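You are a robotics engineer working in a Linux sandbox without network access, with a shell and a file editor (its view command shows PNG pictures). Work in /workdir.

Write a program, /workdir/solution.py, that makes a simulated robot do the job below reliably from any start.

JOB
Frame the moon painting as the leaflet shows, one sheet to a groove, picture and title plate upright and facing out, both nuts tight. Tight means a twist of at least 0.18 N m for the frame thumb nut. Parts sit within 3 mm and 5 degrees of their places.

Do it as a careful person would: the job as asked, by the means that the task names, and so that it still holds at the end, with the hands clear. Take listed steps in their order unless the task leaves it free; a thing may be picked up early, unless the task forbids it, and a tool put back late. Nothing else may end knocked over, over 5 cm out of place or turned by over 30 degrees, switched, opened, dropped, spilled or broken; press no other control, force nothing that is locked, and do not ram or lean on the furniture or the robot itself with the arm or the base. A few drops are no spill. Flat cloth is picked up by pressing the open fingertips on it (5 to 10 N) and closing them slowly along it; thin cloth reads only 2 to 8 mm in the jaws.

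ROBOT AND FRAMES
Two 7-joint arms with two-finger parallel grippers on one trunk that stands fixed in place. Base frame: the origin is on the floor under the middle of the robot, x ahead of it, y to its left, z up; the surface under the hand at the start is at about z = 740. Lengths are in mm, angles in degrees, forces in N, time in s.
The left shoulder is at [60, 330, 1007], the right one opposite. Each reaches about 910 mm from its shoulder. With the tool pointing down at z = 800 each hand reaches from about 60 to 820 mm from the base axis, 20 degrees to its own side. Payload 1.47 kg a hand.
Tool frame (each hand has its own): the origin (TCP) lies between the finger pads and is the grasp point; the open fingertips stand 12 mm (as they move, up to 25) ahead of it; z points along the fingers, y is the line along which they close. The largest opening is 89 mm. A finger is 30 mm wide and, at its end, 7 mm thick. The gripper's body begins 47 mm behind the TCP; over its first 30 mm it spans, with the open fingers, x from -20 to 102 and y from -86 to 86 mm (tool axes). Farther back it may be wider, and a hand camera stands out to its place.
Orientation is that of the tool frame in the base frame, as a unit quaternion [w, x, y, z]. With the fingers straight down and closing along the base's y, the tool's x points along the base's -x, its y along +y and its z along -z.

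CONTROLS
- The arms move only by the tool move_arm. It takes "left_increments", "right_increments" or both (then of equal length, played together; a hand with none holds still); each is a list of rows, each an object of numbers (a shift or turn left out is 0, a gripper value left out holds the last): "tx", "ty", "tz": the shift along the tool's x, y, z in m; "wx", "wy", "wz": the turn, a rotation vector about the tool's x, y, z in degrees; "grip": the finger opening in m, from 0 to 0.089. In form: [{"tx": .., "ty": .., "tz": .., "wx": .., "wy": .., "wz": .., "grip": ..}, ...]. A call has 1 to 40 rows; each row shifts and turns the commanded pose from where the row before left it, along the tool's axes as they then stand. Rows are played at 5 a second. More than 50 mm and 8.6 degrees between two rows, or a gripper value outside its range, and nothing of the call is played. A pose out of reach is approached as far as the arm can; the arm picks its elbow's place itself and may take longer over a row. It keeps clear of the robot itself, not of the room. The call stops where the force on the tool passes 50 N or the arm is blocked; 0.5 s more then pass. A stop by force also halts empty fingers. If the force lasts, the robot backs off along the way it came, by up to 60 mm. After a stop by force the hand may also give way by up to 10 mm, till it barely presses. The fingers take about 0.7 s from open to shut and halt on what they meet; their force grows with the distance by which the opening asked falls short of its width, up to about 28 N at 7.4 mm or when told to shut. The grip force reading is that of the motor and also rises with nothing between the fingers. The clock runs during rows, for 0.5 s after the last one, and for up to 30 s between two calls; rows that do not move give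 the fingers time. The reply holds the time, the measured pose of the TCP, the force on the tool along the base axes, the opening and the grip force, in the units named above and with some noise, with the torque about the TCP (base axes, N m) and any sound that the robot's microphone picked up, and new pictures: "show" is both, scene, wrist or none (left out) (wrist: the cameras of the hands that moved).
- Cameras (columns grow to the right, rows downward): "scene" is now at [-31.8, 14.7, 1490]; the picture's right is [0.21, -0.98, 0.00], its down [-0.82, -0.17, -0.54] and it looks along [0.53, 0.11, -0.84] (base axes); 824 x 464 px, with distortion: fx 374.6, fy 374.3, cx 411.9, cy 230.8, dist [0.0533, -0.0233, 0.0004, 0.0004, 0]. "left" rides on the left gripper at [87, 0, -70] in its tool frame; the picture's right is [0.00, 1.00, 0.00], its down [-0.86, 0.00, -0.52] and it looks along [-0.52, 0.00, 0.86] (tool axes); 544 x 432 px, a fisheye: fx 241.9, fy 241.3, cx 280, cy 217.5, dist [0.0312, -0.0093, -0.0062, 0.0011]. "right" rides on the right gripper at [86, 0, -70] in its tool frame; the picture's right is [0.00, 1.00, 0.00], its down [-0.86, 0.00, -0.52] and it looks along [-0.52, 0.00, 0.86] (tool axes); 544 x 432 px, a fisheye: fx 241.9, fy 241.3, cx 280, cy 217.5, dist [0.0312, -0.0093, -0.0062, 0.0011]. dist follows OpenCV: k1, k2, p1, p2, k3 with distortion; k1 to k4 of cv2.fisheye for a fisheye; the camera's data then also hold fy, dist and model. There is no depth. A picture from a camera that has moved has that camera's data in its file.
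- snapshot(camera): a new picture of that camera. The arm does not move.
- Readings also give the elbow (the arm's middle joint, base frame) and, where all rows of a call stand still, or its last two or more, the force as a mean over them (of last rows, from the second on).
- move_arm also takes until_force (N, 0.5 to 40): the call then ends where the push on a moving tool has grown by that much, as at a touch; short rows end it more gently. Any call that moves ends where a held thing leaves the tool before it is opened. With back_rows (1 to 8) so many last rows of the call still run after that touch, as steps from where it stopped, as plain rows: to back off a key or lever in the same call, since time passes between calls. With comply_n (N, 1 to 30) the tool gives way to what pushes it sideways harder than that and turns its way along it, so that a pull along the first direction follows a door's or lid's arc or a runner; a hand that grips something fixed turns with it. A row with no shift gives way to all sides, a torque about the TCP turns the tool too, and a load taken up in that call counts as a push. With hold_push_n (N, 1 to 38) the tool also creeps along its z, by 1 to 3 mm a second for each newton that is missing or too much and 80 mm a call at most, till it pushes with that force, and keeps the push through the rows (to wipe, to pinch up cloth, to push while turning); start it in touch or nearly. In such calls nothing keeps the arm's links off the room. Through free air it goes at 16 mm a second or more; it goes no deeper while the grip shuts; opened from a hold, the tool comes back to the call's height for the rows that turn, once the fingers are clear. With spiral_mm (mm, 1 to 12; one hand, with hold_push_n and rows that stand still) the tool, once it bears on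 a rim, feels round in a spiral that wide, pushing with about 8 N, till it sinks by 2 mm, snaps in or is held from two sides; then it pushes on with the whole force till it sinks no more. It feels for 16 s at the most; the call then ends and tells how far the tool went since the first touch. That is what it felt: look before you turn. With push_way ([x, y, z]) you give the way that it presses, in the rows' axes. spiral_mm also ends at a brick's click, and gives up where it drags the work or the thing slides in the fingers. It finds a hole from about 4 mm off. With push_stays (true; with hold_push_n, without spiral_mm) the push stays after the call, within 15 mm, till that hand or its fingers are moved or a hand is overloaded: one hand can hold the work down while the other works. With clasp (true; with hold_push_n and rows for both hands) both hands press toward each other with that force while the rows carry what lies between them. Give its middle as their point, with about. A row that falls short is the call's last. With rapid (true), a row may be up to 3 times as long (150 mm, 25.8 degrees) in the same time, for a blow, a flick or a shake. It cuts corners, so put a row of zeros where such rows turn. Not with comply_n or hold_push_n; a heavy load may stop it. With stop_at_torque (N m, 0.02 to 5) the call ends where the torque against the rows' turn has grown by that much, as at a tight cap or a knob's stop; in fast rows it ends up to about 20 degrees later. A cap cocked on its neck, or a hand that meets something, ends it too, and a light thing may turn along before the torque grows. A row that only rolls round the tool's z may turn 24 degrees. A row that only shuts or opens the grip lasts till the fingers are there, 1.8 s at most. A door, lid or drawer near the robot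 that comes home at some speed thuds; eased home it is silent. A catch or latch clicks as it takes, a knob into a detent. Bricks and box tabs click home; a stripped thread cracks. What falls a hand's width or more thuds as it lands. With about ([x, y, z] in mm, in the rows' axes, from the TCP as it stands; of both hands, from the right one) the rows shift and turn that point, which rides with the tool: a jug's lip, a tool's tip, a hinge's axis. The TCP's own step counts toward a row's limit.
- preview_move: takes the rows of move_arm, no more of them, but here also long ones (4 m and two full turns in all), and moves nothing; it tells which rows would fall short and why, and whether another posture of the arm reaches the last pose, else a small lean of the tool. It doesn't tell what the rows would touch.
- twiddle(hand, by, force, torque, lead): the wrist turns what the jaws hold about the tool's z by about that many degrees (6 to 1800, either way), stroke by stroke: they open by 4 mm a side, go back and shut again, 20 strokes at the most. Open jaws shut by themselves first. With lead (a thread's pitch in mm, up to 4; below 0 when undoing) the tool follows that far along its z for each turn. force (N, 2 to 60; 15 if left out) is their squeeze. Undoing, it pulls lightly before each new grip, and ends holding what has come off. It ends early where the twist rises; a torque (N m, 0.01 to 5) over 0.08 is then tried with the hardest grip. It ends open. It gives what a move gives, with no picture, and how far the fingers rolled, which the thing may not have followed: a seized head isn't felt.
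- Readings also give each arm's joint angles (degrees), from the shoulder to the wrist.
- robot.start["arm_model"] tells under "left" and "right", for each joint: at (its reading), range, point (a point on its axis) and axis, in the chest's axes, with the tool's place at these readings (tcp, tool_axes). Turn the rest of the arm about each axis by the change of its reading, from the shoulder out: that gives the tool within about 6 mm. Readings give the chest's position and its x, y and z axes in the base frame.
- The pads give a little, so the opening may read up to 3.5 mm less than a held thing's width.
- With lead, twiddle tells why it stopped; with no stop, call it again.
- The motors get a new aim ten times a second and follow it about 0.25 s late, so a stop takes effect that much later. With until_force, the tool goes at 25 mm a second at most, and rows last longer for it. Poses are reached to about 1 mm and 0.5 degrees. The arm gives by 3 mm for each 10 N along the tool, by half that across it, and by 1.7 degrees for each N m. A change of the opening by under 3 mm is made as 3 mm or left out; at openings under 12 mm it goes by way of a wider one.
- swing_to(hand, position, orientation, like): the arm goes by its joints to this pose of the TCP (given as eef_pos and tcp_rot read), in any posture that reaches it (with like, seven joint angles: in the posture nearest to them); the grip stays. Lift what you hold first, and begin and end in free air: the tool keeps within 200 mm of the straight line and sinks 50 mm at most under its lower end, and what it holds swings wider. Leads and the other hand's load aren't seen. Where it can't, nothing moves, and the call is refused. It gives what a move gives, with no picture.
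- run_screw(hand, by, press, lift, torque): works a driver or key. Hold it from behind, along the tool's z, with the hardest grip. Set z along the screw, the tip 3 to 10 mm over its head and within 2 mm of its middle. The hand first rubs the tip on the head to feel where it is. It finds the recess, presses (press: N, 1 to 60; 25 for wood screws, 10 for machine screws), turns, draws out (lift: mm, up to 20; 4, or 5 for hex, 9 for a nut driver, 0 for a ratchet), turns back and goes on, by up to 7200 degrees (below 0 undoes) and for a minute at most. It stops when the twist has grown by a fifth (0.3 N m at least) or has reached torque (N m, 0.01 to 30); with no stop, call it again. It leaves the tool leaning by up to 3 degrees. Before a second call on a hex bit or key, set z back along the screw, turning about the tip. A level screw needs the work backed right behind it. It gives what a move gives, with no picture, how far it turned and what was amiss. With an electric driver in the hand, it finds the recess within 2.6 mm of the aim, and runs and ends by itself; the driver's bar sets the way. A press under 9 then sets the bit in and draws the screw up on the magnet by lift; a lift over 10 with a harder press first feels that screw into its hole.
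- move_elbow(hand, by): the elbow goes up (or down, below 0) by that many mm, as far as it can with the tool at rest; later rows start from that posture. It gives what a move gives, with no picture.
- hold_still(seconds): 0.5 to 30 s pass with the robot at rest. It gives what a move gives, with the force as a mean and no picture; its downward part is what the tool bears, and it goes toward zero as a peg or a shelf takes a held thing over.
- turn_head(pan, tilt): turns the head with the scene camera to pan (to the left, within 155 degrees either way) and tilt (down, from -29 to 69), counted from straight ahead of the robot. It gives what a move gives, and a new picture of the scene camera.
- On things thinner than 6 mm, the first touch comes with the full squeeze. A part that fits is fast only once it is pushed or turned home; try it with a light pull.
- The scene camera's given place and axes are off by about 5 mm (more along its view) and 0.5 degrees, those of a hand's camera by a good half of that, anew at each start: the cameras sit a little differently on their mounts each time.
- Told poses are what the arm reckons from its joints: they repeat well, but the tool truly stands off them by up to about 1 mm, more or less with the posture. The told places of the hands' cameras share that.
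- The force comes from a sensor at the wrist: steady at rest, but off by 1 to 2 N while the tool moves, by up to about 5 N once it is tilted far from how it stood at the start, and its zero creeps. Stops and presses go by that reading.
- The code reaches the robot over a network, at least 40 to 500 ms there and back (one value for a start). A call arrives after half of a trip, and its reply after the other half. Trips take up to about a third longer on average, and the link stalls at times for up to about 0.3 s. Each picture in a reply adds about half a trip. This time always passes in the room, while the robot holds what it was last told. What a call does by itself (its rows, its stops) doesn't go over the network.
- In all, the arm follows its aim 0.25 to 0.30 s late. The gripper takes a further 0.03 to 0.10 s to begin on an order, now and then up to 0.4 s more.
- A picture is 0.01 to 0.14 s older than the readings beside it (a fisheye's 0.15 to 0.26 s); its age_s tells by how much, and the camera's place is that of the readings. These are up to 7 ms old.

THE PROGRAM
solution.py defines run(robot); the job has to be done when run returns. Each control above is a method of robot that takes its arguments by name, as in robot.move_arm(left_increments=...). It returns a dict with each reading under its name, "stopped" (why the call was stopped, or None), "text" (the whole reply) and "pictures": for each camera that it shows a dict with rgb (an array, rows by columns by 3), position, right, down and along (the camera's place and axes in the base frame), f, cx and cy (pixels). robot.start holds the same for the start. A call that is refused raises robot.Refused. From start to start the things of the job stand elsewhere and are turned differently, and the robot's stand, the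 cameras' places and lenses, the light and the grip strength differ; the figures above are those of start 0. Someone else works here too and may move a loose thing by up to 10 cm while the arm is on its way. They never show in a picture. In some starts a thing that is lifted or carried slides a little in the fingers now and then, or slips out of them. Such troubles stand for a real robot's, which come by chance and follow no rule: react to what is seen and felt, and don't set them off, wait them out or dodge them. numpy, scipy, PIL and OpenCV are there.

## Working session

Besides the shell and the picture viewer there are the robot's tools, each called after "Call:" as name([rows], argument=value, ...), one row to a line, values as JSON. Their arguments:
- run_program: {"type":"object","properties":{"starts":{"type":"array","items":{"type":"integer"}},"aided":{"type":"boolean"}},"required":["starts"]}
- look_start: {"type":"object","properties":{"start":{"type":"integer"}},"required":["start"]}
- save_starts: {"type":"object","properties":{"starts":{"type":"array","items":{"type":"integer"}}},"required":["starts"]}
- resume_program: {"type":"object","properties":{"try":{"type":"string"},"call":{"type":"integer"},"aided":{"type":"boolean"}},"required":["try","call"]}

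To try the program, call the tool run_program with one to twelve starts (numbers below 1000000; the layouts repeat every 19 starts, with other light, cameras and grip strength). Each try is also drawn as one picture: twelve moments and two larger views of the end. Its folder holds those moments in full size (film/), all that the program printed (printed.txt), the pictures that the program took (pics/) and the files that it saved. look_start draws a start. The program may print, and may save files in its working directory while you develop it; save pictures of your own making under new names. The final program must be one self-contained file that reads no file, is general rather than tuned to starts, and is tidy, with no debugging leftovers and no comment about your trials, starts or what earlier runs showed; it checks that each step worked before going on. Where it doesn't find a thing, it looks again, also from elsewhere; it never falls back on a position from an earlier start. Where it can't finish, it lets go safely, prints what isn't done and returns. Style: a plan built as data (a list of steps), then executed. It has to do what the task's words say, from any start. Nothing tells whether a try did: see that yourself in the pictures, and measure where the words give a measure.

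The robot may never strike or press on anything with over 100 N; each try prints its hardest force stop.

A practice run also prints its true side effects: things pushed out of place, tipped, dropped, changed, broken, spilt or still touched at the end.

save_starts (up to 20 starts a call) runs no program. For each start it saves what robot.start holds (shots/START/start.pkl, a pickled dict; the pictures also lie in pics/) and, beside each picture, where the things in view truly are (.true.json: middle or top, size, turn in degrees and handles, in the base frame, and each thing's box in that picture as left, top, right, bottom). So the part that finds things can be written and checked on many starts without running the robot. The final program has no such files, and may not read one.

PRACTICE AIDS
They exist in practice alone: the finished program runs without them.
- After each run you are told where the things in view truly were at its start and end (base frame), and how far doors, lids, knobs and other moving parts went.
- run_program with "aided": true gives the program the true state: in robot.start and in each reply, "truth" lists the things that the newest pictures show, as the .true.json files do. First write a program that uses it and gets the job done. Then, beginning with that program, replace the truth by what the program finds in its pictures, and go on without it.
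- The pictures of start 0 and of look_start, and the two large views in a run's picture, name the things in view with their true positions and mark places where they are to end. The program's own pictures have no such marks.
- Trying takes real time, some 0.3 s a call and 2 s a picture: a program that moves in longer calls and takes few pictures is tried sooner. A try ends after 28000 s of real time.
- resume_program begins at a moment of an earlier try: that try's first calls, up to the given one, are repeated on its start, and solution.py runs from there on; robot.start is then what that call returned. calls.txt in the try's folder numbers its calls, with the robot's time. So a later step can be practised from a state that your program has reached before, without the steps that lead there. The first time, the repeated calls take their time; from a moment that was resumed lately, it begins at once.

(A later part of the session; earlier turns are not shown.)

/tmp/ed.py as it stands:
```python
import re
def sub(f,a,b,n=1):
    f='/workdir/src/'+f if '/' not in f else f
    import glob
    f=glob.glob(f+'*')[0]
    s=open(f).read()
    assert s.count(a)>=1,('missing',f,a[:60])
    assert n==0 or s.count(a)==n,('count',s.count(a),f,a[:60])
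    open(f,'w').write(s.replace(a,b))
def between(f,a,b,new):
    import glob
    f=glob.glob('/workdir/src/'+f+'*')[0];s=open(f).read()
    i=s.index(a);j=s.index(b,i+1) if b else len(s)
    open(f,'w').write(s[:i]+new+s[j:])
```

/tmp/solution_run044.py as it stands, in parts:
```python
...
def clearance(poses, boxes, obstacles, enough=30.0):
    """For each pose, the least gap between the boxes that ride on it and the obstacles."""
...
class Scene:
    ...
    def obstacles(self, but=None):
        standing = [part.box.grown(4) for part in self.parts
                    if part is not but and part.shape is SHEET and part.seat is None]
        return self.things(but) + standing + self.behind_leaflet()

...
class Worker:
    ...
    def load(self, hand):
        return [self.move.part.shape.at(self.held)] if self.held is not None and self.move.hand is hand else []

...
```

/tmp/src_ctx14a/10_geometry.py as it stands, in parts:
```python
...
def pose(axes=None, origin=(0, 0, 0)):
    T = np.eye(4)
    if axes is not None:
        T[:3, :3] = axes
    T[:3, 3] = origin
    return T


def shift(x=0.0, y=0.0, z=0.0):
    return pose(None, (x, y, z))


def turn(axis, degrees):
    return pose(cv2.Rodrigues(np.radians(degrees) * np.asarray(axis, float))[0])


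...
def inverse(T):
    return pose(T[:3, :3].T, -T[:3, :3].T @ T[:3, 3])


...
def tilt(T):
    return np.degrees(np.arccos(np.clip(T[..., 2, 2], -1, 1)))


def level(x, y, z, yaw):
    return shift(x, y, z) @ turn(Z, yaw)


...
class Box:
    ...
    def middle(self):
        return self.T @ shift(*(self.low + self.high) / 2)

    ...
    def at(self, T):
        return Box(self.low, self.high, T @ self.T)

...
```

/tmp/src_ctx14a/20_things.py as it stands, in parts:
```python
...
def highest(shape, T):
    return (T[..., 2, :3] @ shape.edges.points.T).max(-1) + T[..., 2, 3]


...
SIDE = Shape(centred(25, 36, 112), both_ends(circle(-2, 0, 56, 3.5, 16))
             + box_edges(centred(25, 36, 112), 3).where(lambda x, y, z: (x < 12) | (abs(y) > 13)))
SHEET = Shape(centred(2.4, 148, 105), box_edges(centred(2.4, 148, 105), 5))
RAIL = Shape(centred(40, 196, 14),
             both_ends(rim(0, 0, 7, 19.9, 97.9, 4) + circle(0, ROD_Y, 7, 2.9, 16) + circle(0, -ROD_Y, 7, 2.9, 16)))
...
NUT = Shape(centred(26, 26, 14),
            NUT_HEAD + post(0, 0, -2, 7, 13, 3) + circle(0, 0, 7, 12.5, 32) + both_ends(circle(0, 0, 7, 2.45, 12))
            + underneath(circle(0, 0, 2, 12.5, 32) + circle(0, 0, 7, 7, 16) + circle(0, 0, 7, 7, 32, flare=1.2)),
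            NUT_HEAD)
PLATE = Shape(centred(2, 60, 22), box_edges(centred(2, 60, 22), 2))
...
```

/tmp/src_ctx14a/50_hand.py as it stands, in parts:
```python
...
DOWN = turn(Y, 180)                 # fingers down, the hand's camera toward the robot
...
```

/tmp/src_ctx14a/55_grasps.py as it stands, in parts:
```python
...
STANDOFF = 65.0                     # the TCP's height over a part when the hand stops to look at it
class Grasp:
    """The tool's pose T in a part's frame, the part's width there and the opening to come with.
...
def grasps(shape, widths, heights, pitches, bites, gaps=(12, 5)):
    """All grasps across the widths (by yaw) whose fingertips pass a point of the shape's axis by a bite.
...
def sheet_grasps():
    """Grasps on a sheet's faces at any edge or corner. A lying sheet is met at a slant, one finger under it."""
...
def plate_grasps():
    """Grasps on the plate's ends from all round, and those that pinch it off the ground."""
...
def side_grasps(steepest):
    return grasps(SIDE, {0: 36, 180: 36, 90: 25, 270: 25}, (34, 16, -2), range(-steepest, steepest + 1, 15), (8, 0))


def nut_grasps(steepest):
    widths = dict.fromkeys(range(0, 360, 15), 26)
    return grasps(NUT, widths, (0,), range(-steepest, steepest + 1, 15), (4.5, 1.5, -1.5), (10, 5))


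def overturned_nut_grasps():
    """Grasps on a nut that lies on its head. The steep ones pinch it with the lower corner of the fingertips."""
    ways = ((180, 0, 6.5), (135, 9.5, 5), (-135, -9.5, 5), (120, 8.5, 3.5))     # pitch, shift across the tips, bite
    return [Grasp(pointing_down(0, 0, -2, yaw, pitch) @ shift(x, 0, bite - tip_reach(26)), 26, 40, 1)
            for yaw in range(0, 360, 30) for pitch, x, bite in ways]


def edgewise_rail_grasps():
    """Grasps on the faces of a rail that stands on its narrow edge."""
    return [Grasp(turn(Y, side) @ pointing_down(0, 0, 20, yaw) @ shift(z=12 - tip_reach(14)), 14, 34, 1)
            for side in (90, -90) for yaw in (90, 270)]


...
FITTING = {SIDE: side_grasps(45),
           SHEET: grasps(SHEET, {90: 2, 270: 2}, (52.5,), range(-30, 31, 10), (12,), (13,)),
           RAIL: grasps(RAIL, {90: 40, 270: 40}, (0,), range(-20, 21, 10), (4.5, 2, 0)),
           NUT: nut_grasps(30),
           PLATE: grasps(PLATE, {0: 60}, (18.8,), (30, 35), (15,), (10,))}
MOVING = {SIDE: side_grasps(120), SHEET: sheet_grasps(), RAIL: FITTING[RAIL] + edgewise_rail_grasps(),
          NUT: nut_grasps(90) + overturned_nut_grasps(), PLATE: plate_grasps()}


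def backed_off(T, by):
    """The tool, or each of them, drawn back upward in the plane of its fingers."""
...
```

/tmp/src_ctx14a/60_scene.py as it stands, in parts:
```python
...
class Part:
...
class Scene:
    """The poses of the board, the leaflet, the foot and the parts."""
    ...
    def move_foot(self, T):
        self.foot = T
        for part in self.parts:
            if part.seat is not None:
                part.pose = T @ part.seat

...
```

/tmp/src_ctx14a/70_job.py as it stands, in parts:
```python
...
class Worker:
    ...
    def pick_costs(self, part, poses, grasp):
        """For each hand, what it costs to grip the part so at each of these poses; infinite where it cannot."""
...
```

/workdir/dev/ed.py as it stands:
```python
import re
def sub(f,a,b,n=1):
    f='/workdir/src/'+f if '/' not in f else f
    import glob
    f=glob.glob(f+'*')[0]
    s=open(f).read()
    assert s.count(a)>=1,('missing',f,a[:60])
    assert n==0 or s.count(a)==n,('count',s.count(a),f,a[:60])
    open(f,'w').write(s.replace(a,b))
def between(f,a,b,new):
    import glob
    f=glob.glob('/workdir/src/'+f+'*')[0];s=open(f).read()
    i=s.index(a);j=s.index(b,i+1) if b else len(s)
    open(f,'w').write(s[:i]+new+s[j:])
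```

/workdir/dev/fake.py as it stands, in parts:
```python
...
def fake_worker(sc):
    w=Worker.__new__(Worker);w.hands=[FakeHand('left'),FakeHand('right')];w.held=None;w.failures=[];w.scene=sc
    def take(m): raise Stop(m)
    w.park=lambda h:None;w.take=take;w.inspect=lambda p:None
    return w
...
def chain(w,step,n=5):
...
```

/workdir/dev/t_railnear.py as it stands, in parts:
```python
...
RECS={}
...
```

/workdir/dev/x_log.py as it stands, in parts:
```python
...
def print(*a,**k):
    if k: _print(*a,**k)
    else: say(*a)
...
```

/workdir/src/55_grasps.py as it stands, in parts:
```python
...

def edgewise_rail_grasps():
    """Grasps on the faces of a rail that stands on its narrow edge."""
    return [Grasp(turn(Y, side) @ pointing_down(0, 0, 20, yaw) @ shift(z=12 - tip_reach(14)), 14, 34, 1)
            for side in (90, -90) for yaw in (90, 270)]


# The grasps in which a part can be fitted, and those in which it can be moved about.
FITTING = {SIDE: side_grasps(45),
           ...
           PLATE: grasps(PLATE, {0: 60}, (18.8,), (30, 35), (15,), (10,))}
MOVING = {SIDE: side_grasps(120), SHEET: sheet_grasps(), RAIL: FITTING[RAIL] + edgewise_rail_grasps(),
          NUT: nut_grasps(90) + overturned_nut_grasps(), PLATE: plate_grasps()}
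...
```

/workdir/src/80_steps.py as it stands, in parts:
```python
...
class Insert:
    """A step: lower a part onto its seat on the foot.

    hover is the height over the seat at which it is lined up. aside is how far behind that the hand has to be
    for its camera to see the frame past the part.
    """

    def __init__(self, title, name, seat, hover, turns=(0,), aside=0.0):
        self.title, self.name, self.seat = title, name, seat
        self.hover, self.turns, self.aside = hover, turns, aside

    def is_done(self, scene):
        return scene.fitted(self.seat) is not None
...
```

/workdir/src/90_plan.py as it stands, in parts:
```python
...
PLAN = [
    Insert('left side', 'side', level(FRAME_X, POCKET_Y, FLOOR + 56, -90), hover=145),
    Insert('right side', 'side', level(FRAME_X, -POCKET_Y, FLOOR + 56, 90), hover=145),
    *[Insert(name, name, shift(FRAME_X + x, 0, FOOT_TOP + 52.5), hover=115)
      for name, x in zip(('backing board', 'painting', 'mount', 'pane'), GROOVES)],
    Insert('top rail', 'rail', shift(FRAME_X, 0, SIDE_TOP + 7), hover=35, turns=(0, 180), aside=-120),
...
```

```bash
cd /workdir && ls src; grep -n "aside" src/8*.py src/9*.py | cut -c1-170; python3 - <<'E'
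import sys;sys.path.insert(0,'dev')
from ed import *
sub('80','''aside is how far behind that the hand has to be
    for its camera to see the frame past the part.''','''aside is the shift along the foot's x
    with which the hand's camera sees the foot past the part.''')
between('55','def edgewise_rail_grasps','# The grasps in which a part can be fitted','''def rail_grasps():
    """Grasps on a rail that lies flat or stands on its narrow edge.

    Those toward its ends are for where the hand has no room over its middle.
    """
    found = []
    for along, pitches in ((0, (0,)), *((y, range(-60, 61, 15)) for y in (45, -45, 82, -82))):
        for roll, width, height in ((0, 40, 0), (90, 14, 12), (-90, 14, 12)):
            spot = shift(y=along) @ turn(Y, roll)
            found += [Grasp(spot @ grasp.T, width, grasp.opening, grasp.cost + 1 + abs(along) / 30)
                      for grasp in grasps(RAIL.at(inverse(spot)), {90: width, 270: width}, (height,), pitches,
                                          (4, -0.5, -5), (10, 5))]
    return found


''')
sub('55','FITTING[RAIL] + edgewise_rail_grasps()','FITTING[RAIL] + rail_grasps()')
E
grep -n "aside=-120" src/*; cd dev && time OMP_NUM_THREADS=1 timeout 570 python3 t_railnear.py
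```

```text
00_head.py
10_geometry.py
20_things.py
25_gripper.py
30_vision.py
35_board.py
40_search.py
45_parts.py
47_flats.py
50_hand.py
55_grasps.py
60_scene.py
70_job.py
80_steps.py
90_plan.py
src/80_steps.py:35:    hover is the height over the seat at which it is lined up. aside is how far behind that the hand has to be
src/80_steps.py:39:    def __init__(self, title, name, seat, hover, turns=(0,), aside=0.0):
src/80_steps.py:41:        self.hover, self.turns, self.aside = hover, turns, aside
src/80_steps.py:63:        worker.carry(raised(scene.foot @ shift(self.aside) @ seat, self.hover + 16))
src/80_steps.py:96:            wanted = raised(scene.foot @ shift(self.aside) @ seat, self.hover) @ inverse(worker.held)
src/80_steps.py:107:        if self.aside:
src/90_plan.py:10:    Insert('top rail', 'rail', shift(FRAME_X, 0, SIDE_TOP + 7), hover=35, turns=(0, 180), aside=-120),
src/90_plan.py:10:    Insert('top rail', 'rail', shift(FRAME_X, 0, SIDE_TOP + 7), hover=35, turns=(0, 180), aside=-120),
(125, -105, 0, 0, 7, 0) True l w40 op64 c0.0 lean 0>0 sp209 roll -80>97 to [37, 1, 135] t0 | 0s
(125, -95, 0, 0, 7, 0) True l w40 op50 c1.0 lean 0>0 sp209 roll -81>97 to [37, 1, 135] t0 | 0s
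(125, -85, 0, 0, 7, 0) False the rail cannot be taken where it is | 2s
(125, -80, 10, 0, 7, 0) False the rail cannot be taken where it is | 2s
(125, -75, 0, 0, 7, 0) False the rail cannot be taken where it is | 2s
(125, -68, 0, 0, 7, 0) False the rail cannot be taken where it is | 2s
(125, -68, 40, 0, 7, 0) True l w40 op60 c5.1 lean 30>30 sp275 roll -101>105 to [-90, 70, 7] t0 | l w40 op64 c0.0 lean 0>0 sp209 roll 90>97 to [37, 1, 135] t0 | 1s
(125, -80, 0, 8, 7, 0) True l w40 op50 c4.7 lean 0>0 sp342 roll 95>89 to [-90, -10, 7] t0 | l w40 op64 c0.0 lean 0>0 sp209 roll -77>-83 to [37, 1, 135] t0 | 1s
(125, -95, 0, -15, 7, 0) True l w40 op50 c1.0 lean 0>0 sp209 roll -96>97 to [37, 1, 135] t0 | 0s
(125, -115, 0, 30, 7, 0) True l w40 op64 c0.0 lean 0>0 sp209 roll -50>97 to [37, 1, 135] t0 | 0s
(125, 70, 0, 0, 7, 0) False the rail cannot be taken where it is | 2s
(125, 80, 0, 0, 7, 0) False the rail cannot be taken where it is | 2s
(125, 90, 0, 5, 7, 0) True l w40 op50 c6.1 lean 30>30 sp80 roll -69>87 to [-90, -10, 7] t0 | l w40 op64 c0.0 lean 0>0 sp209 roll 103>-83 to [37, 1, 135] t0 | 1s
(125, 105, 0, 0, 7, 0) True l w40 op50 c1.0 lean 0>0 sp146 roll -84>-83 to [37, 1, 135] t0 | 0s
(125, 125, 0, 0, 7, 0) True l w40 op64 c0.0 lean 0>0 sp127 roll -84>97 to [37, 1, 135] t0 | 0s
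(122, -105, 0, 0, 7, 0) True l w40 op64 c0.0 lean 0>0 sp277 roll -56>-65 to [40, -1, 135] t0 | 0s
(122, -95, 0, 0, 7, 0) True l w40 op50 c1.0 lean 0>0 sp277 roll -58>-65 to [40, -1, 135] t0 | 0s
(122, -85, 0, 0, 7, 0) False the rail cannot be taken where it is | 3s
(122, -80, 10, 0, 7, 0) False the rail cannot be taken where it is | 2s
(122, -75, 0, 0, 7, 0) False the rail cannot be taken where it is | 2s
(122, -68, 0, 0, 7, 0) False the rail cannot be taken where it is | 2s
(122, -68, 40, 0, 7, 0) True l w40 op60 c5.1 lean 30>30 sp416 roll -84>-89 to [-90, 70, 7] t0 | l w40 op64 c0.0 lean 0>0 sp277 roll -66>-65 to [40, -1, 135] t0 | 1s
(122, -80, 0, 8, 7, 0) True l w40 op50 c4.7 lean 0>0 sp435 roll -64>-85 to [-90, 70, 7] t0 | l w40 op64 c0.0 lean 0>0 sp277 roll -66>-65 to [40, -1, 135] t0 | 1s
(122, -95, 0, -15, 7, 0) True l w40 op50 c1.0 lean 0>0 sp277 roll -73>-65 to [40, -1, 135] t0 | 0s
(122, -115, 0, 30, 7, 0) True l w40 op64 c0.0 lean 0>0 sp277 roll -25>-65 to [40, -1, 135] t0 | 0s
(122, 70, 0, 0, 7, 0) False the rail cannot be taken where it is | 2s
(122, 80, 0, 0, 7, 0) False the rail cannot be taken where it is | 2s
(122, 90, 0, 5, 7, 0) True l w40 op50 c6.1 lean 30>30 sp112 roll -55>91 to [-90, 70, 7] t0 | l w40 op64 c0.0 lean 0>0 sp277 roll -66>-65 to [40, -1, 135] t0 | 1s
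(122, 105, 0, 0, 7, 0) True l w40 op50 c1.0 lean 0>0 sp229 roll -70>-65 to [40, -1, 135] t0 | 0s
(122, 125, 0, 0, 7, 0) True l w40 op64 c0.0 lean 0>0 sp210 roll -71>-65 to [40, -1, 135] t0 | 0s
(125, -58, 0, 0, 21, -55) False the rail cannot be taken where it is | 3s
(125, -62, 0, 0, 16, -32) None None
(125, -60, 0, 0, 20, 90) True l w14 op34 c5.1 lean 45>57 sp259 roll 84>68 to [-90, -10, 20] t50 | l w40 op64 c0.0 lean 0>0 sp209 roll -77>97 to [37, 1, 135] t0 | 2s
(125, -75, 0, 0, 20, 90) True l w14 op24 c2.0 lean 0>40 sp316 roll -81>-77 to [-90, -10, 20] t50 | l w40 op64 c0.0 lean 0>0 sp209 roll -77>97 to [37, 1, 135] t0 | 4s
(125, -30, 0, 0, 41.5, 90) False the rail cannot be taken where it is | 2s
(125, 8, 0, 0, 160.2, 0) True l w40 op64 c0.0 lean 0>0 sp190 roll -83>97 to [37, 1, 135] t0 | 0s
(125, 8, 10, 12, 138, 0) None None
(125, 62, 0, 0, 16, 32) None None
(122, -58, 0, 0, 21, -55) False the rail cannot be taken where it is | 3s
(122, -62, 0, 0, 16, -32) None None
(122, -60, 0, 0, 20, 90) True l w14 op34 c5.1 lean 45>57 sp403 roll -78>-87 to [-90, -10, 20] t50 | l w40 op64 c0.0 lean 0>0 sp277 roll -52>-65 to [40, -1, 135] t0 | 2s
(122, -75, 0, 0, 20, 90) True l w14 op24 c2.0 lean 0>40 sp380 roll -59>-64 to [-90, 70, 20] t50 | l w40 op64 c0.0 lean 0>0 sp277 roll -66>-65 to [40, -1, 135] t0 | 3s
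(122, -30, 0, 0, 41.5, 90) False the rail cannot be taken where it is | 2s
(122, 8, 0, 0, 160.2, 0) True l w40 op64 c0.0 lean 0>0 sp255 roll -65>-65 to [40, -1, 135] t0 | 0s
(122, 8, 10, 12, 138, 0) None None
(122, 62, 0, 0, 16, 32) None None
real	0m31.109s
user	0m59.003s
sys	0m0.156s
```

```bash
cd /workdir/dev && cat > /tmp/why.py <<'E'
import sys;sys.path.insert(0,'/workdir/dev')
from t_railnear import *
R=RECS[125];sc=Scene(R['board']);sc.move_foot(R['foot']);sc.leaflet=R['leaflet']
for st in PLAN[:6]:
    p=Part(st.name,SIDE if st.name=='side' else SHEET,sc.foot@st.seat);p.seat=st.seat;sc.parts.append(p)
rail=Part('rail',RAIL,sc.foot@level(-85,0,7,0));sc.parts.append(rail);w=fake_worker(sc)
print(len(MOVING[RAIL]))
for g in MOVING[RAIL]:
    T=rail.pose@g.T
    if g.width==40 and g.opening==50 and g.T[1,3]>60 and g.T[1,2]<=0.01:
        so=highest(RAIL,rail.pose)+STANDOFF-T[2,3]
        print(g.T[:3,3].round(),'lean %.0f'%tilt(T@DOWN),'cam',np.sign(g.T[1,0]).round(),why(w,rail,T,g.opening,np.linspace(0,so,6)),w.pick_costs(rail,rail.pose[None],g)[:,0])
E
python3 /tmp/why.py
```

```text
1176
[ 0. 63. 10.] lean 60 cam -1.0 gap -9.7 box 11 vs [ 90. 220.  22.] at [29.  1. 11.] [inf inf]
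[ 0. 66. 12.] lean 60 cam -1.0 gap -7.5 box 11 vs [ 90. 220.  22.] at [29.  1. 11.] [inf inf]
[ 0. 70. 15.] lean 60 cam -1.0 gap -5.2 box 11 vs [ 90. 220.  22.] at [29.  1. 11.] [inf inf]
[ 0. 63. 18.] lean 45 cam -1.0 gap -2.3 box 9 vs [320. 800.  12.] at [ 0.  0. -6.] [inf inf]
[ 0. 66. 21.] lean 45 cam -1.0 gap -2.0 box 12 vs [ 25.  36. 112.] at [39. 83. 72.] [inf inf]
[ 0. 63. 18.] lean 45 cam 1.0 gap -10.1 box 2 vs [320. 800.  12.] at [ 0.  0. -6.] [inf inf]
[ 0. 66. 21.] lean 45 cam 1.0 gap -7.0 box 2 vs [320. 800.  12.] at [ 0.  0. -6.] [inf inf]
[ 0. 63. 10.] lean 60 cam 1.0 gap -48.0 box 2 vs [320. 800.  12.] at [ 0.  0. -6.] [inf inf]
[ 0. 66. 12.] lean 60 cam 1.0 gap -45.8 box 2 vs [320. 800.  12.] at [ 0.  0. -6.] [inf inf]
[ 0. 70. 15.] lean 60 cam 1.0 gap -43.5 box 2 vs [320. 800.  12.] at [ 0.  0. -6.] [inf inf]
[  0. 100.  10.] lean 60 cam -1.0 gap -7.3 box 9 vs [320. 800.  12.] at [ 0.  0. -6.] [inf inf]
[  0. 103.  12.] lean 60 cam -1.0 gap -5.1 box 9 vs [320. 800.  12.] at [ 0.  0. -6.] [inf inf]
[  0. 107.  15.] lean 60 cam -1.0 gap -2.8 box 9 vs [320. 800.  12.] at [ 0.  0. -6.] [inf inf]
[ 0. 96. 14.] lean 45 cam -1.0 gap -5.5 box 9 vs [320. 800.  12.] at [ 0.  0. -6.] [inf inf]
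[  0. 100.  18.] lean 45 cam -1.0 gap -2.3 box 9 vs [320. 800.  12.] at [ 0.  0. -6.] [inf inf]
[  0. 103.  21.] lean 45 cam -1.0 gap 0.8 box 9 vs [320. 800.  12.] at [ 0.  0. -6.] [inf inf]
[ 0. 92. 18.] lean 30 cam -1.0 gap -2.8 box 9 vs [320. 800.  12.] at [ 0.  0. -6.] [inf inf]
[ 0. 94. 21.] lean 30 cam -1.0 gap 1.0 box 10 vs [ 90. 220.  22.] at [29.  1. 11.] [inf inf]
[ 0. 97. 25.] lean 30 cam -1.0 gap 1.0 box 10 vs [ 90. 220.  22.] at [29.  1. 11.] [inf inf]
[ 0. 87. 20.] lean 15 cam -1.0 gap -2.0 box 12 vs [ 25.  36. 112.] at [39. 83. 72.] [inf inf]
[ 0. 88. 24.] lean 15 cam -1.0 gap -2.0 box 12 vs [ 25.  36. 112.] at [39. 83. 72.] [inf inf]
[ 0. 90. 28.] lean 15 cam -1.0 gap -2.0 box 12 vs [ 25.  36. 112.] at [39. 83. 72.] [inf inf]
[-0. 82. 20.] lean 0 cam -1.0 gap -2.0 box 12 vs [ 25.  36. 112.] at [39. 83. 72.] [inf inf]
[-0. 82. 25.] lean 0 cam -1.0 gap -2.0 box 12 vs [ 25.  36. 112.] at [39. 83. 72.] [inf inf]
[-0. 82. 29.] lean 0 cam -1.0 gap -2.0 box 12 vs [ 25.  36. 112.] at [39. 83. 72.] [inf inf]
[ 0. 82. 20.] lean 0 cam 1.0 gap -2.0 box 8 vs [ 25.  36. 112.] at [39. 83. 72.] [inf inf]
[ 0. 82. 25.] lean 0 cam 1.0 gap -2.0 box 8 vs [ 25.  36. 112.] at [39. 83. 72.] [inf inf]
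[ 0. 82. 29.] lean 0 cam 1.0 gap -2.0 box 8 vs [ 25.  36. 112.] at [39. 83. 72.] [inf inf]
[ 0. 87. 20.] lean 15 cam 1.0 gap -2.0 box 8 vs [ 25.  36. 112.] at [39. 83. 72.] [inf inf]
[ 0. 88. 24.] lean 15 cam 1.0 gap -2.0 box 8 vs [ 25.  36. 112.] at [39. 83. 72.] [inf inf]
[ 0. 90. 28.] lean 15 cam 1.0 gap -2.0 box 8 vs [ 25.  36. 112.] at [39. 83. 72.] [inf inf]
[ 0. 92. 18.] lean 30 cam 1.0 gap -2.8 box 5 vs [320. 800.  12.] at [ 0.  0. -6.] [inf inf]
[ 0. 94. 21.] lean 30 cam 1.0 gap 1.0 box 6 vs [ 90. 220.  22.] at [29.  1. 11.] [inf inf]
[ 0. 97. 25.] lean 30 cam 1.0 gap 1.0 box 6 vs [ 90. 220.  22.] at [29.  1. 11.] [inf inf]
[ 0. 96. 14.] lean 45 cam 1.0 gap -13.3 box 2 vs [320. 800.  12.] at [ 0.  0. -6.] [inf inf]
[  0. 100.  18.] lean 45 cam 1.0 gap -12.1 box 2 vs [31. 14. 15.] at [-40. 240.   8.] [inf inf]
[  0. 103.  21.] lean 45 cam 1.0 gap -12.1 box 2 vs [31. 14. 15.] at [-40. 240.   8.] [inf inf]
[  0. 100.  10.] lean 60 cam 1.0 gap -48.0 box 2 vs [320. 800.  12.] at [ 0.  0. -6.] [inf inf]
[  0. 103.  12.] lean 60 cam 1.0 gap -45.8 box 2 vs [320. 800.  12.] at [ 0.  0. -6.] [inf inf]
[  0. 107.  15.] lean 60 cam 1.0 gap -43.5 box 2 vs [320. 800.  12.] at [ 0.  0. -6.] [inf inf]
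```

```bash
cd /workdir && cp /tmp/src_ctx14a/55_grasps.py src/55_grasps.py && python3 - <<'E'
import sys;sys.path.insert(0,'dev')
from ed import *
sub('55','''# The grasps in which a part can be fitted''','''def rail_end_grasps():
    """Grasps toward the ends of a rail, for where the hand has no room over its middle."""
    found = []
    for along, pitch in itertools.product((45, -45, 80, -80), range(-45, 46, 15)):
        lean = np.radians(abs(pitch))
        bite = (4.3 - 15 * np.sin(lean)) / np.cos(lean)     # the fingertips' lower corner just clears the ground
        found += [Grasp(shift(y=along) @ grasp.T, 40, grasp.opening, grasp.cost + 2 + abs(along) / 30)
                  for grasp in grasps(RAIL.at(shift(y=-along)), {90: 40, 270: 40}, (0,), (pitch,), (bite,), (10, 4))]
    return found


# The grasps in which a part can be fitted''')
sub('55','''MOVING = {SIDE: side_grasps(120), SHEET: sheet_grasps(), RAIL: FITTING[RAIL] + edgewise_rail_grasps(),
          NUT: nut_grasps(90) + overturned_nut_grasps(), PLATE: plate_grasps()}''','''MOVING = {SIDE: side_grasps(120),
          SHEET: sheet_grasps(),
          RAIL: FITTING[RAIL] + edgewise_rail_grasps() + rail_end_grasps(),
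          NUT: nut_grasps(90) + overturned_nut_grasps(),
          PLATE: plate_grasps()}''')
E
cd dev; python3 /tmp/why.py; OMP_NUM_THREADS=1 timeout 570 python3 t_railnear.py | grep "^(125" | cut -c1-150
```

```text
168
(125, -105, 0, 0, 7, 0) True l w40 op64 c0.0 lean 0>0 sp209 roll -80>97 to [37, 1, 135] t0 | 0s
(125, -95, 0, 0, 7, 0) True l w40 op50 c1.0 lean 0>0 sp209 roll -81>97 to [37, 1, 135] t0 | 0s
(125, -85, 0, 0, 7, 0) False the rail cannot be taken where it is | 2s
(125, -80, 10, 0, 7, 0) False the rail cannot be taken where it is | 2s
(125, -75, 0, 0, 7, 0) False the rail cannot be taken where it is | 2s
(125, -68, 0, 0, 7, 0) False the rail cannot be taken where it is | 1s
(125, -68, 40, 0, 7, 0) True l w40 op60 c4.7 lean 45>45 sp245 roll -102>106 to [-90, 70, 7] t0 | l w40 op64 c0.0 lean 0>0 sp209 roll 90>97 to [37, 1, 
(125, -80, 0, 8, 7, 0) True l w40 op48 c5.7 lean 15>15 sp344 roll -86>-91 to [-90, -10, 7] t0 | l w40 op64 c0.0 lean 0>0 sp209 roll -77>-83 to [37, 1,
(125, -95, 0, -15, 7, 0) True l w40 op50 c1.0 lean 0>0 sp209 roll -96>97 to [37, 1, 135] t0 | 0s
(125, -115, 0, 30, 7, 0) True l w40 op64 c0.0 lean 0>0 sp209 roll -50>97 to [37, 1, 135] t0 | 0s
(125, 70, 0, 0, 7, 0) False the rail cannot be taken where it is | 2s
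(125, 80, 0, 0, 7, 0) False the rail cannot be taken where it is | 2s
(125, 90, 0, 5, 7, 0) True l w40 op60 c4.7 lean 30>30 sp82 roll -70>87 to [-90, -10, 7] t0 | l w40 op64 c0.0 lean 0>0 sp209 roll 103>-83 to [37, 1, 13
(125, 105, 0, 0, 7, 0) True l w40 op50 c1.0 lean 0>0 sp146 roll -84>-83 to [37, 1, 135] t0 | 0s
(125, 125, 0, 0, 7, 0) True l w40 op64 c0.0 lean 0>0 sp127 roll -84>97 to [37, 1, 135] t0 | 0s
(125, -58, 0, 0, 21, -55) False the rail cannot be taken where it is | 1s
(125, -62, 0, 0, 16, -32) None None
(125, -60, 0, 0, 20, 90) False the rail cannot be taken where it is | 1s
(125, -75, 0, 0, 20, 90) True l w14 op34 c1.0 lean 0>40 sp316 roll -81>-77 to [-90, -10, 20] t50 | l w40 op64 c0.0 lean 0>0 sp209 roll -77>97 to [37, 
(125, -30, 0, 0, 41.5, 90) False the rail cannot be taken where it is | 1s
(125, 8, 0, 0, 160.2, 0) True l w40 op64 c0.0 lean 0>0 sp190 roll -83>97 to [37, 1, 135] t0 | 0s
(125, 8, 10, 12, 138, 0) None None
(125, 62, 0, 0, 16, 32) None None
```

```bash
cd /workdir && cp /tmp/src_ctx14a/55_grasps.py src/55_grasps.py && cat > dev/t_dead.py <<'E'
from fake import *
import multiprocessing as mp
SH={'side':SIDE,'rail':RAIL,'nut':NUT,'plate':PLATE}
STEP={'side':1,'mount':4,'painting':3,'rail':6,'nut':7,'plate':11}
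RECS={}
for s in (125,122,115):
    R=pickle.load(open(f'/workdir/runs/045_start{s}/rec.pkl','rb'));RECS[s]={k:R[k] for k in('board','foot','leaflet')}
def setup(a):
    s,name,x,y,yaw,z,roll=a
    R=RECS[s];sc=Scene(R['board']);sc.move_foot(R['foot']);sc.leaflet=R['leaflet']
    for st in PLAN[:STEP[name]]:
        if hasattr(st,'name'): p=Part(st.name,SH.get(st.name,SHEET),sc.foot@st.seat);p.seat=st.seat;sc.parts.append(p)
    p=Part(name,SH.get(name,SHEET),sc.foot@level(x,y,z,yaw)@turn(Y,roll))
    if clearance([p.pose],[p.shape],sc.obstacles())[0]<-0.5: return None
    sc.parts.append(p);return fake_worker(sc),p
def case(a):
    r=setup(a)
    if not r: return a,None,None
    t=time.time();out,ok=chain(r[0],PLAN[STEP[a[1]]],4)
    return a,ok,out+['%.0fs'%(time.time()-t)]
s=125
C=[(s,'mount',x,y,yaw,1.2,90) for x,y,yaw in [(-110,0,0),(-110,100,20),(-30,170,90),(-130,60,0),(-145,60,0),(-160,60,0),(105,0,0)]]
C+=[(s,'nut',x,y,0,7,0) for x,y in [(-59,0),(-63,0),(-70,0),(-80,0),(59,0),(65,0),(75,0),(0,124),(0,132)]]
C+=[(s,'nut',x,y,0,28.5,0) for x,y in [(-30,0),(-20,0),(-30,80),(36,0)]]
C+=[(s,'plate',x,y,yaw,1.2,90) for x,y,yaw in [(-60,0,0),(-70,0,0),(-80,0,90),(-100,0,30),(60,0,0)]]
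C+=[(s,'plate',x,y,yaw,22.7,90) for x,y,yaw in [(-30,0,0),(-20,0,0),(-40,20,60)]]
C+=[(s,'side',x,y,yaw,12.5,90) for x,y,yaw in [(-65,0,90),(-75,0,90),(-65,80,90),(65,80,90),(0,130,0),(-110,0,0)]]
if __name__=='__main__':
    with mp.Pool(os.cpu_count()) as P:
        for a,ok,out in P.imap(case,C): print(a[1:],ok,out and ' | '.join(out)[:150],flush=True)
E
cd dev; time OMP_NUM_THREADS=1 timeout 570 python3 t_dead.py; grep -n "def clearance" -A22 /tmp/solution_run044.py; grep -n "def pointing_down" -A6 /tmp/solution_run044.py; sed -n 1040,1149p /tmp/solution_run044.py
```

```text
('mount', -110, 0, 0, 1.2, 90) False the mount cannot be taken where it is | 1s
('mount', -110, 100, 20, 1.2, 90) None None
('mount', -30, 170, 90, 1.2, 90) False the mount cannot be taken where it is | 1s
('mount', -130, 60, 0, 1.2, 90) False the mount cannot be taken where it is | 1s
('mount', -145, 60, 0, 1.2, 90) False the mount cannot be taken where it is | 1s
('mount', -160, 60, 0, 1.2, 90) False the mount cannot be taken where it is | 1s
('mount', 105, 0, 0, 1.2, 90) False the mount cannot be taken where it is | 0s
('nut', -59, 0, 0, 7, 0) False the nut cannot be taken where it is | 16s
('nut', -63, 0, 0, 7, 0) True l w26 op46 c0.7 lean 15>15 sp230 roll -171>-107 to [39, 85, 155] t0 | 1s
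('nut', -70, 0, 0, 7, 0) True l w26 op46 c0.7 lean 15>15 sp230 roll -171>-107 to [39, 85, 155] t0 | 1s
('nut', -80, 0, 0, 7, 0) True l w26 op46 c0.7 lean 15>15 sp230 roll -156>-107 to [39, 85, 155] t0 | 1s
('nut', 59, 0, 0, 7, 0) False the nut cannot be taken where it is | 15s
('nut', 65, 0, 0, 7, 0) True l w26 op46 c0.7 lean 15>15 sp113 roll 7>-107 to [39, 85, 155] t0 | 1s
('nut', 75, 0, 0, 7, 0) True l w26 op46 c0.7 lean 15>15 sp103 roll 6>-107 to [39, 85, 155] t0 | 1s
('nut', 0, 124, 0, 7, 0) False the nut cannot be taken where it is | 16s
('nut', 0, 132, 0, 7, 0) True l w26 op46 c1.4 lean 30>30 sp211 roll 80>-106 to [39, 85, 155] t0 | 1s
('nut', -30, 0, 0, 28.5, 0) False the nut cannot be taken where it is | 18s
('nut', -20, 0, 0, 28.5, 0) False the nut cannot be taken where it is | 18s
('nut', -30, 80, 0, 28.5, 0) False the nut cannot be taken where it is | 17s
('nut', 36, 0, 0, 28.5, 0) True l w26 op46 c1.4 lean 30>30 sp66 roll 7>-106 to [39, 85, 155] t0 | 1s
('plate', -60, 0, 0, 1.2, 90) False the plate cannot be taken where it is | 1s
('plate', -70, 0, 0, 1.2, 90) False the plate cannot be taken where it is | 1s
('plate', -80, 0, 90, 1.2, 90) False the plate cannot be taken where it is | 1s
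('plate', -100, 0, 30, 1.2, 90) True l w60 op70 c2.5 lean 0>0 sp291 roll -140>67 to [-40, 240, 16] t90 | l w60 op74 c0.7 lean 30>60 sp327 roll -112>41 to [-115, -190, 15] t0 | r w60 op80 
('plate', 60, 0, 0, 1.2, 90) False the plate cannot be taken where it is | 1s
('plate', -30, 0, 0, 22.7, 90) False the plate cannot be taken where it is | 1s
('plate', -20, 0, 0, 22.7, 90) False the plate cannot be taken where it is | 1s
('plate', -40, 20, 60, 22.7, 90) False the plate cannot be taken where it is | 1s
('side', -65, 0, 90, 12.5, 90) False the side cannot be taken where it is | 3s
('side', -75, 0, 90, 12.5, 90) False the side cannot be taken where it is | 3s
('side', -65, 80, 90, 12.5, 90) False the side cannot be taken where it is | 3s
('side', 65, 80, 90, 12.5, 90) False the side cannot be taken where it is | 3s
('side', 0, 130, 0, 12.5, 90) False the side cannot be taken where it is | 3s
('side', -110, 0, 0, 12.5, 90) True l w36 op60 c2.1 lean 45>45 sp110 roll -171>-71 to [36, -81, 72] t0 | 0s
164:def clearance(poses, boxes, obstacles, enough=30.0):
165-    """For each pose, the least gap between the boxes that ride on it and the obstacles."""
166-    gaps = np.full(len(poses), enough)
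167-    mine, my_half = np.asarray(poses)[:, None] @ [box.middle for box in boxes], np.array([box.half for box in boxes])
168-    theirs, their_half = np.array([box.middle for box in obstacles]), np.array([box.half for box in obstacles])
169-    my_span = (np.abs(mine[..., :3, :3]) * my_half[:, None]).sum(-1)
170-    their_span = (np.abs(theirs[:, :3, :3]) * their_half[:, None]).sum(-1)
171-    apart = np.abs(mine[:, :, None, :3, 3] - theirs[:, :3, 3]) - my_span[:, :, None] - their_span
172-    i, j, k = np.nonzero(apart.max(-1) < enough)
173-    a, b = mine[i, j, :3, :3].transpose(0, 2, 1), theirs[k, :3, :3].transpose(0, 2, 1)
174-    across = np.cross(a[:, :, None], b[:, None]).reshape(-1, 9, 3)
175-    across = np.where(np.linalg.norm(across, axis=2, keepdims=True) > 1e-3, unit(across), Z)
176-    ways = np.concatenate([a, b, across], 1)
177-    gap = (np.abs(ways @ (mine[i, j, :3, 3] - theirs[k, :3, 3])[..., None])
178-           - np.abs(ways @ a.transpose(0, 2, 1)) @ my_half[j, :, None]
179-           - np.abs(ways @ b.transpose(0, 2, 1)) @ their_half[k, :, None])
180-    np.minimum.at(gaps, i, gap.max((1, 2), initial=-np.inf))
181-    return gaps
182-
183-
184-# ---------------------------------------------------------------- edge models
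185-
186-class Edges:
970:def pointing_down(x, y, z, yaw, pitch=0.0):
971-    """A pose of the tool. Pitch leans it over to its camera's side."""
972-    return level(x, y, z, yaw) @ turn(Y, -pitch) @ DOWN
973-
974-
975-def twist(T):
976-    """The yaw that a tool, or each of them, would have if it were set upright by the shortest way."""
    @property
    def wrench(self):
        return np.r_[self.reading('contact_force'), self.reading('wrist_torque')]

    # What the arm can reach

    def spare_reach(self, T):
        """By how much the arm is longer than it needs to be for this pose, or for each of these."""
        T = np.asarray(T)
        way = T[..., :3, 2]
        to_wrist = T[..., :3, 3] - self.WRIST_BEHIND * way - self.shoulder
        across = unit(to_wrist - (to_wrist * way).sum(-1, keepdims=True) * way)
        return self.ARM_LENGTH - np.linalg.norm(to_wrist - self.WRIST_OFFSET * across, axis=-1)

    def within_reach(self, T, spare=15.0):
        """The pose, drawn toward the shoulder as far as need be."""
        inward = unit((self.shoulder - T[:3, 3]) * (1, 1, 0))
        poses = [shift(*inward * back) @ T for back in range(0, 500, 5)]
        return poses[int(np.argmax(self.spare_reach(poses) > spare))]

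    def bearing(self, T):
        return heading(T[..., :3, 3] - self.shoulder)

    def roll(self, T):
        """About where the last joint stands at this pose, or at each of these."""
        return (self.sign * (twist(T) - self.bearing(T))) % 360 - 180

    def effort(self, poses):
        """How awkward each pose is for this arm; infinite where it is out of the question."""
        spare, roll, leaning = self.spare_reach(poses), np.abs(self.roll(poses)), tilt(poses @ DOWN)
        effort = 3 * ramp(spare, 70, 10) - spare / 400 + 3 * ramp(roll, 110, 175) + (leaning / 25) ** 2
        return np.where((spare > 10) & (roll < 175) & (leaning < 62), effort, np.inf)

    def winding(self, S, T, roll=None):
        """The whole turn to add on the way from S to T so that the last joint stays in its range."""
        roll = self.roll(S) if roll is None else roll + wrap(self.roll(S) - roll)
        by = self.sign * (self.roll(T) - roll) + wrap(self.bearing(T) - self.bearing(S))
        return 360 * round((by - wrap(twist(T) - twist(S))) / 360)

    def reaches(self, *legs):
        """Whether the robot says that it can go along these lists of poses from where it is."""
        poses = [leg[i] for leg in legs for i in np.unique(np.linspace(len(leg) - 1, 0, 40 // len(legs)).astype(int))]
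        try:
            reply = self.robot.preview_move(**{f'{self.name}_increments': rows_through(self.aim, poses)})
        except self.robot.Refused:
            return False
        return 'fall short' not in reply['text']

    def can_visit(self, stops):
        """Whether the arm can go to these poses one after the other."""
        starts, rolls = [self.pose, *stops[:-1]], [self.joints[6]] + [None] * len(stops)
        return self.reaches(*[between(S, T, 80, self.winding(S, T, roll)) for S, T, roll in zip(starts, stops, rolls)])

    # Moves

    def call(self, control, **arguments):
        """One call to the robot. Gives why it stopped, or ''."""
        try:
            self.reply = getattr(self.robot, control)(**arguments)
        except self.robot.Refused as refusal:
            raise Trouble(f'the {self.name} arm refused a move: {refusal}') from None
        self.aim, self.trust = self.pose, 1
        stopped = self.reply['stopped'] or ''
        if 'left the tool' in stopped or self.opening < self.least_opening:
            self.least_opening = -np.inf
            raise Slipped(f'it slipped out of the {self.name} hand')
        return stopped

    def play(self, rows, **options):
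        return self.call('move_arm', **{f'{self.name}_increments': rows}, **options)

    def stay(self, rows, **options):
        """Play rows that leave the commanded pose as it is."""
        known = self.aim, self.trust
        if not self.play(rows, **options):
            self.aim, self.trust = known

    def look(self):
        self.stay([{}], show='wrist')
        return View(self.reply['pictures'][self.name], self.mount, self.opening, self.pose)

    def grip(self, opening):
        self.least_opening = -np.inf
        self.stay([{'grip': opening / 1000}, {}])

    def follow(self, poses, **options):
        """Pass through the poses. True if a touch (until_force) ended the move."""
        for first in range(0, len(poses), 40):
            start, trust, part = self.aim, self.trust, poses[first:first + 40]
            stopped = self.play(rows_through(start, part), **options)
            if "on the row's line" in stopped:
                near, way = min(part, key=lambda T: distance(T, self.pose)), unit((part[-1] - start)[:3, 3])
                self.aim, self.trust = shift(*way * (way @ (self.pose - near)[:3, 3])) @ near, trust
            if 'as much as was asked' in stopped:
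                return True
            if stopped or distance(self.pose, part[-1]) > 12 or angle(self.pose, part[-1]) > 4:
                raise Trouble(f'the {self.name} hand did not get to its pose {stopped}'.strip())
            if distance(self.pose, part[-1]) < 2.5 and angle(self.pose, part[-1]) < 1:
                self.trust = min(trust + 1, 6)
                self.aim = part[-1] @ nudge(step_of(inverse(part[-1]) @ self.pose) / self.trust)
        return False

    def move(self, T, step=40.0):
        self.follow(between(self.aim, T, step))

    def rise(self, T):
        """Go toward a pose higher up, as far as the arm can."""
        if stopped := self.play(rows_through(self.aim, between(self.aim, self.within_reach(T, 3), 15)[:40])):
            raise Trouble(f'the {self.name} hand cannot rise: {stopped}')

real	1m7.016s
user	2m10.158s
sys	0m0.154s
```

```bash
cd /workdir && sed -n 1693,1791p /tmp/solution_run044.py; sed -n 1577,1595p /tmp/solution_run044.py; sed -n 1375,1424p /tmp/solution_run044.py; sed -n 1644,1656p /tmp/solution_run044.py; sed -n 2077,2090p /tmp/solution_run044.py; grep -n "^def place" -A4 /tmp/solution_run044.py;  grep -n "^class Box" -A48 /tmp/solution_run044.py
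```

```text
    def travel(self, hand, goal):
        """Bring a hand to a pose, the other one out of its way. False if there is no way."""
        self.park(self.other(hand))
        return self.go(hand, goal)

    def go(self, hand, goal):
        if self.scene is None:
            return hand.travel(goal, [Box((-2000, -2000, 0), (2000, 2000, TABLE_HEIGHT + 180))])
        obstacles = self.scene.obstacles(None if self.held is None else self.move.part) + self.scene.grounds()
        return hand.travel(goal, obstacles + self.bulk(self.other(hand)), self.scene.airspace(), self.load(hand))

    def park(self, hand):
        if distance(hand.pose, hand.rest) > 30 and not self.go(hand, hand.rest):
            hand.rise(raised(hand.aim, max(hand.rest[2, 3] - hand.pose[2, 3], 0)))
            hand.swing_to_rest()
        elif hand.wound_up:
            hand.swing_to_rest()

    def withdraw(self, hand):
        """Take an empty hand up and out of whatever it has been at."""
        rise = self.scene.board[2, 3] + 230 - hand.pose[2, 3]
        if rise > 0:
            if hand.opening > 0.8 and hand.reading('grip_force') > 5:
                hand.grip(min(hand.opening + 14, 89))
            hand.rise(backed_off(hand.aim, rise))

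    # Looking

    def look_round(self, board, change=0.0):
        """Views of the board from both hands' cameras. With a change they are taken from other places."""
        views = []
        for hand in self.hands:
            for x, y, z, yaw, pitch in SURVEY:
                goal = board @ pointing_down(x - change, y * hand.sign, z + change, (yaw + change) * hand.sign, pitch)
                if self.travel(hand, hand.within_reach(goal)):
                    if hand.opening < 80:
                        hand.grip(89)
                    views.append(hand.look())
        return views

    def survey(self):
        """Find the board and all that is on it."""
        for hand in self.hands:
            self.park(hand)
        for pan, tilt_down in ((12, 54), (-15, 54), (40, 54), (12, 40)):
            overview = View(self.robot.turn_head(pan=pan, tilt=tilt_down)['pictures']['scene'])
            board = find_board([overview])
            if board is not None:
                views = self.look_round(board)
                board, foot, support = calibrate(views, find_board([overview, *views]))
                if support > 0.65:
                    break
        else:
            raise Trouble('the board with the foot is not to be seen')
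        self.scene = Scene(board)
        self.scene.move_foot(foot)
        self.scene.leaflet = find_leaflet([overview, *views], board)
        self.scene.find_standing(views, overview)
        self.find_parts(views)

    def find_parts(self, views):
        """Find what is not yet fitted, with more views from elsewhere while something is missing."""
        for change in (25, 50, None):
            if not self.scene.find_lost(views) + self.scene.find_loose(views) or not change:
                break
            views = views + self.look_round(self.scene.board, change)

    def look_at(self, part):
        """Views of a part from close by and from four sides."""
        views, flat = [], part.shape in STANDS
        x, y, top = *part.pose[:2, 3], highest(part.shape, part.pose)
        for yaw in heading(part.pose[:3, int(abs(part.pose[2, 0]) > 0.7)]) + vec(0, 180, 90, 270):
            poses = np.array([pointing_down(x, y, top + height, yaw, pitch) @ shift(x=back) for height in (60, 100, 140)
                              for pitch in (0, 20, -20) for back in (0, -60, 50)[:2 + flat]])
            sights = (poses @ self.hands[0].mount.told)[:, :3, 3] - part.pose[:3, 3]
            extra = np.array([distance(T, part.pose) / 40 for T in poses])
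            extra -= 6 * flat * np.abs(unit(sights) @ part.pose[:3, 0])
            extra[clearance(poses, gripper_boxes(89), self.scene.obstacles()) < 20] = np.inf
            costs = np.array([hand.effort(poses) + extra for hand in self.hands])
            for number, n in zip(*np.unravel_index(np.argsort(costs, axis=None)[:4], costs.shape)):
                if costs[number, n] < np.inf and self.travel(self.hands[number], poses[n]):
                    self.hands[number].grip(89)
                    views.append(self.hands[number].look())
                    break
        if not views:
            raise Trouble(f'the {part.name} cannot be looked at')
        return views

    def inspect(self, part):
        """Find a part's exact pose and which way up it is."""
        if not self.scene.find_near(part, self.look_at(part)):
            raise Missed(part)
        part.sure = True

    def confirm(self, part, hand):
        """Make sure that a part is on its seat: by the hand that is over it, else from all sides."""
        if not (self.scene.shows_seated(part, [hand.look()]) or self.scene.shows_seated(part, self.look_at(part))):
            raise Missed(part, 'is not on its seat')

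    def find_near(self, part, views):
        """Look for a part near its pose, and see which way up it is. True if it is found."""
        before = part.pose
        found = part.shape in STANDS and self.find_flat(part, views)
        if not found and part.shape is not SHEET:
            colour = next(colour for name, _, colour, _, _ in LOOSE if name == part.name)
            self.parts.remove(part)
            round_it = centred(70, 70, 40).at(shift(*before[:3, 3]))
            seen = self.find_coloured(part.name, part.shape, colour, views, round_it)
            T, support = (seen.pose, 1) if seen else pin_down(part.shape, before, views, self.blockers(), self.board)
            self.parts.append(part)
            if found := support > 0.65:
                part.pose, part.stand = T, self.stand_of(part.shape, T)
        if found:
            self.orient(part, views, before)
        return found

    # The frame

        self.board, self.foot, self.leaflet = board, board @ FOOT_ON_BOARD, None
        self.slots = {stand: board @ stand.T for stands in STANDS.values() for stand in stands}
        self.parts, self.lost = [], []

    def lose(self, part):
        """Strike a part off until it is found again."""
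        self.parts.remove(part)
        part.seat, part.stand, part.sure, part.tight = None, None, False, False
        if part.shape is SHEET:
            self.lost.append(part)

    def free(self, name):
        return [part for part in self.parts if part.name == name and part.seat is None]

    def fitted(self, seat):
        """The part that sits on this seat, or None."""
        return next((part for part in self.parts if part.seat is not None and offset(part.seat, seat) < 2
                     and abs((part.seat - seat)[2, 3]) < 7), None)

    @property
    def closed(self):
        """Whether the rail is on the frame."""
        return any(part.shape is RAIL and part.seat is not None for part in self.parts)

    def move_foot(self, T):
        self.foot = T
        for part in self.parts:
            if part.seat is not None:
                part.pose = T @ part.seat

    def grounds(self):
        return [BOARD.at(self.board), Box((-600, -1000, -200), (600, 1000, BOARD.low[2]), self.board)]

    def behind_leaflet(self):
        return [] if self.leaflet is None else [Box(LEAFLET.low, LEAFLET.high + 60 * X, self.leaflet @ LEAFLET.T)]

    def things(self, but=None):
        """Boxes round all that stands on the board."""
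        return ([box.at(self.board) for box in FIXTURES] + [box.at(self.foot) for box in (FOOT, *RODS)]
                + [part.box for part in self.parts if part is not but])

    def blockers(self, but=None):
        """Boxes round what may hide a part."""
        return [BOARD.at(self.board)] + self.things(but)

    def obstacles(self, but=None):
        standing = [part.box.grown(4) for part in self.parts
                    if part is not but and part.shape is SHEET and part.seat is None]
        return self.things(but) + standing + self.behind_leaflet()

        self.track_foot(views, search=len(views) > 1)
        edges, blockers = part.shape.edges, self.blockers(part)
        T, fit = locate(edges, part.pose, views, blockers, (2, 2, 2, 1, 1, 1))
        if part.shape is SHEET:
            ahead = self.foot @ shift(GROOVES[1] - GROOVES[0]) @ part.seat
            _, astray = locate(edges, ahead, views, blockers, (0.6, 1, 1, 0.3, 0.3, 0.3), (3, 2, 2))
            if astray.support > max(fit.support, 0.8):
                return False
        return fit.support > 0.42 and distance(T, part.pose) < 3.5


# ---------------------------------------------------------------- the worker


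# ---------------------------------------------------------------- the steps

# The path along which a part is rubbed over the rim of its pocket or slot, and how far it is turned to and fro.
RUBS = {SIDE: (((0, 0), (0, 0), (1.2, 0), (0, 1.2), (-1.2, 0), (0, -1.2), (0, 0)), 2.0),
        PLATE: (((0, 0), (0, 0), (0, 2), (0, -2), (1.2, -2), (1.2, 2), (-1.2, 2), (-1.2, -2), (0, 0)), 0.7)}
THREAD = 6.0                        # how far a nut has to be screwed down


class Odds:
    """How likely a seat is to be off from where the pictures put it, across the frame and along it."""

    SPACING = 0.25
    SPOTS = grid(np.arange(-2, 2.1, SPACING), np.arange(-6, 6.1, SPACING))
55:def place(T, points):
56-    return np.asarray(points, float) @ T[:3, :3].T + T[:3, 3]
57-
58-
59-def turn_vector(axes):
117:class Box:
118-    """A cuboid from low to high in the frame T."""
119-
120-    def __init__(self, low, high, T=None):
121-        self.low, self.high = np.minimum(low, high).astype(float), np.maximum(low, high).astype(float)
122-        self.T = np.eye(4) if T is None else T
123-
124-    @property
125-    def middle(self):
126-        return self.T @ shift(*(self.low + self.high) / 2)
127-
128-    @property
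129-    def half(self):
130-        return (self.high - self.low) / 2
131-
132-    def at(self, T):
133-        return Box(self.low, self.high, T @ self.T)
134-
135-    def grown(self, margin):
136-        return Box(self.low - margin, self.high + margin, self.T)
137-
138-    def local(self, points):
139-        return (points - self.T[:3, 3]) @ self.T[:3, :3]
140-
141-    def gap(self, points):
142-        """Distance of each point from the box, below zero inside it."""
143-        q = self.local(points)
144-        d = np.maximum(self.low - q, q - self.high)
145-        return np.linalg.norm(np.maximum(d, 0), axis=-1) + np.minimum(d.max(-1), 0)
146-
147-    def hides(self, eye, points, slack=1.5):
148-        """Whether the box lies between the eye and each point."""
149-        start = self.local(eye)
150-        ray = self.local(points) - start
151-        ray = np.where(np.abs(ray) < 1e-9, 1e-9, ray)
152-        a, b = (self.low - start) / ray, (self.high - start) / ray
153-        enter, leave = np.minimum(a, b).max(-1), np.maximum(a, b).min(-1)
154-        return (enter < leave) & (leave > 0) & (enter < 1 - slack / np.linalg.norm(ray, axis=-1))
155-
156-    def skin(self, spacing):
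157-        """Points all over the box's faces."""
158-        counts = np.maximum(2, np.ceil((self.high - self.low) / spacing).astype(int) + 1)
159-        points = grid(*[np.linspace(a, b, n) for a, b, n in zip(self.low, self.high, counts)]).reshape(-1, 3)
160-        outer = (np.isclose(points, self.low) | np.isclose(points, self.high)).any(1)
161-        return place(self.T, points[outer])
162-
163-
164-def clearance(poses, boxes, obstacles, enough=30.0):
165-    """For each pose, the least gap between the boxes that ride on it and the obstacles."""
```

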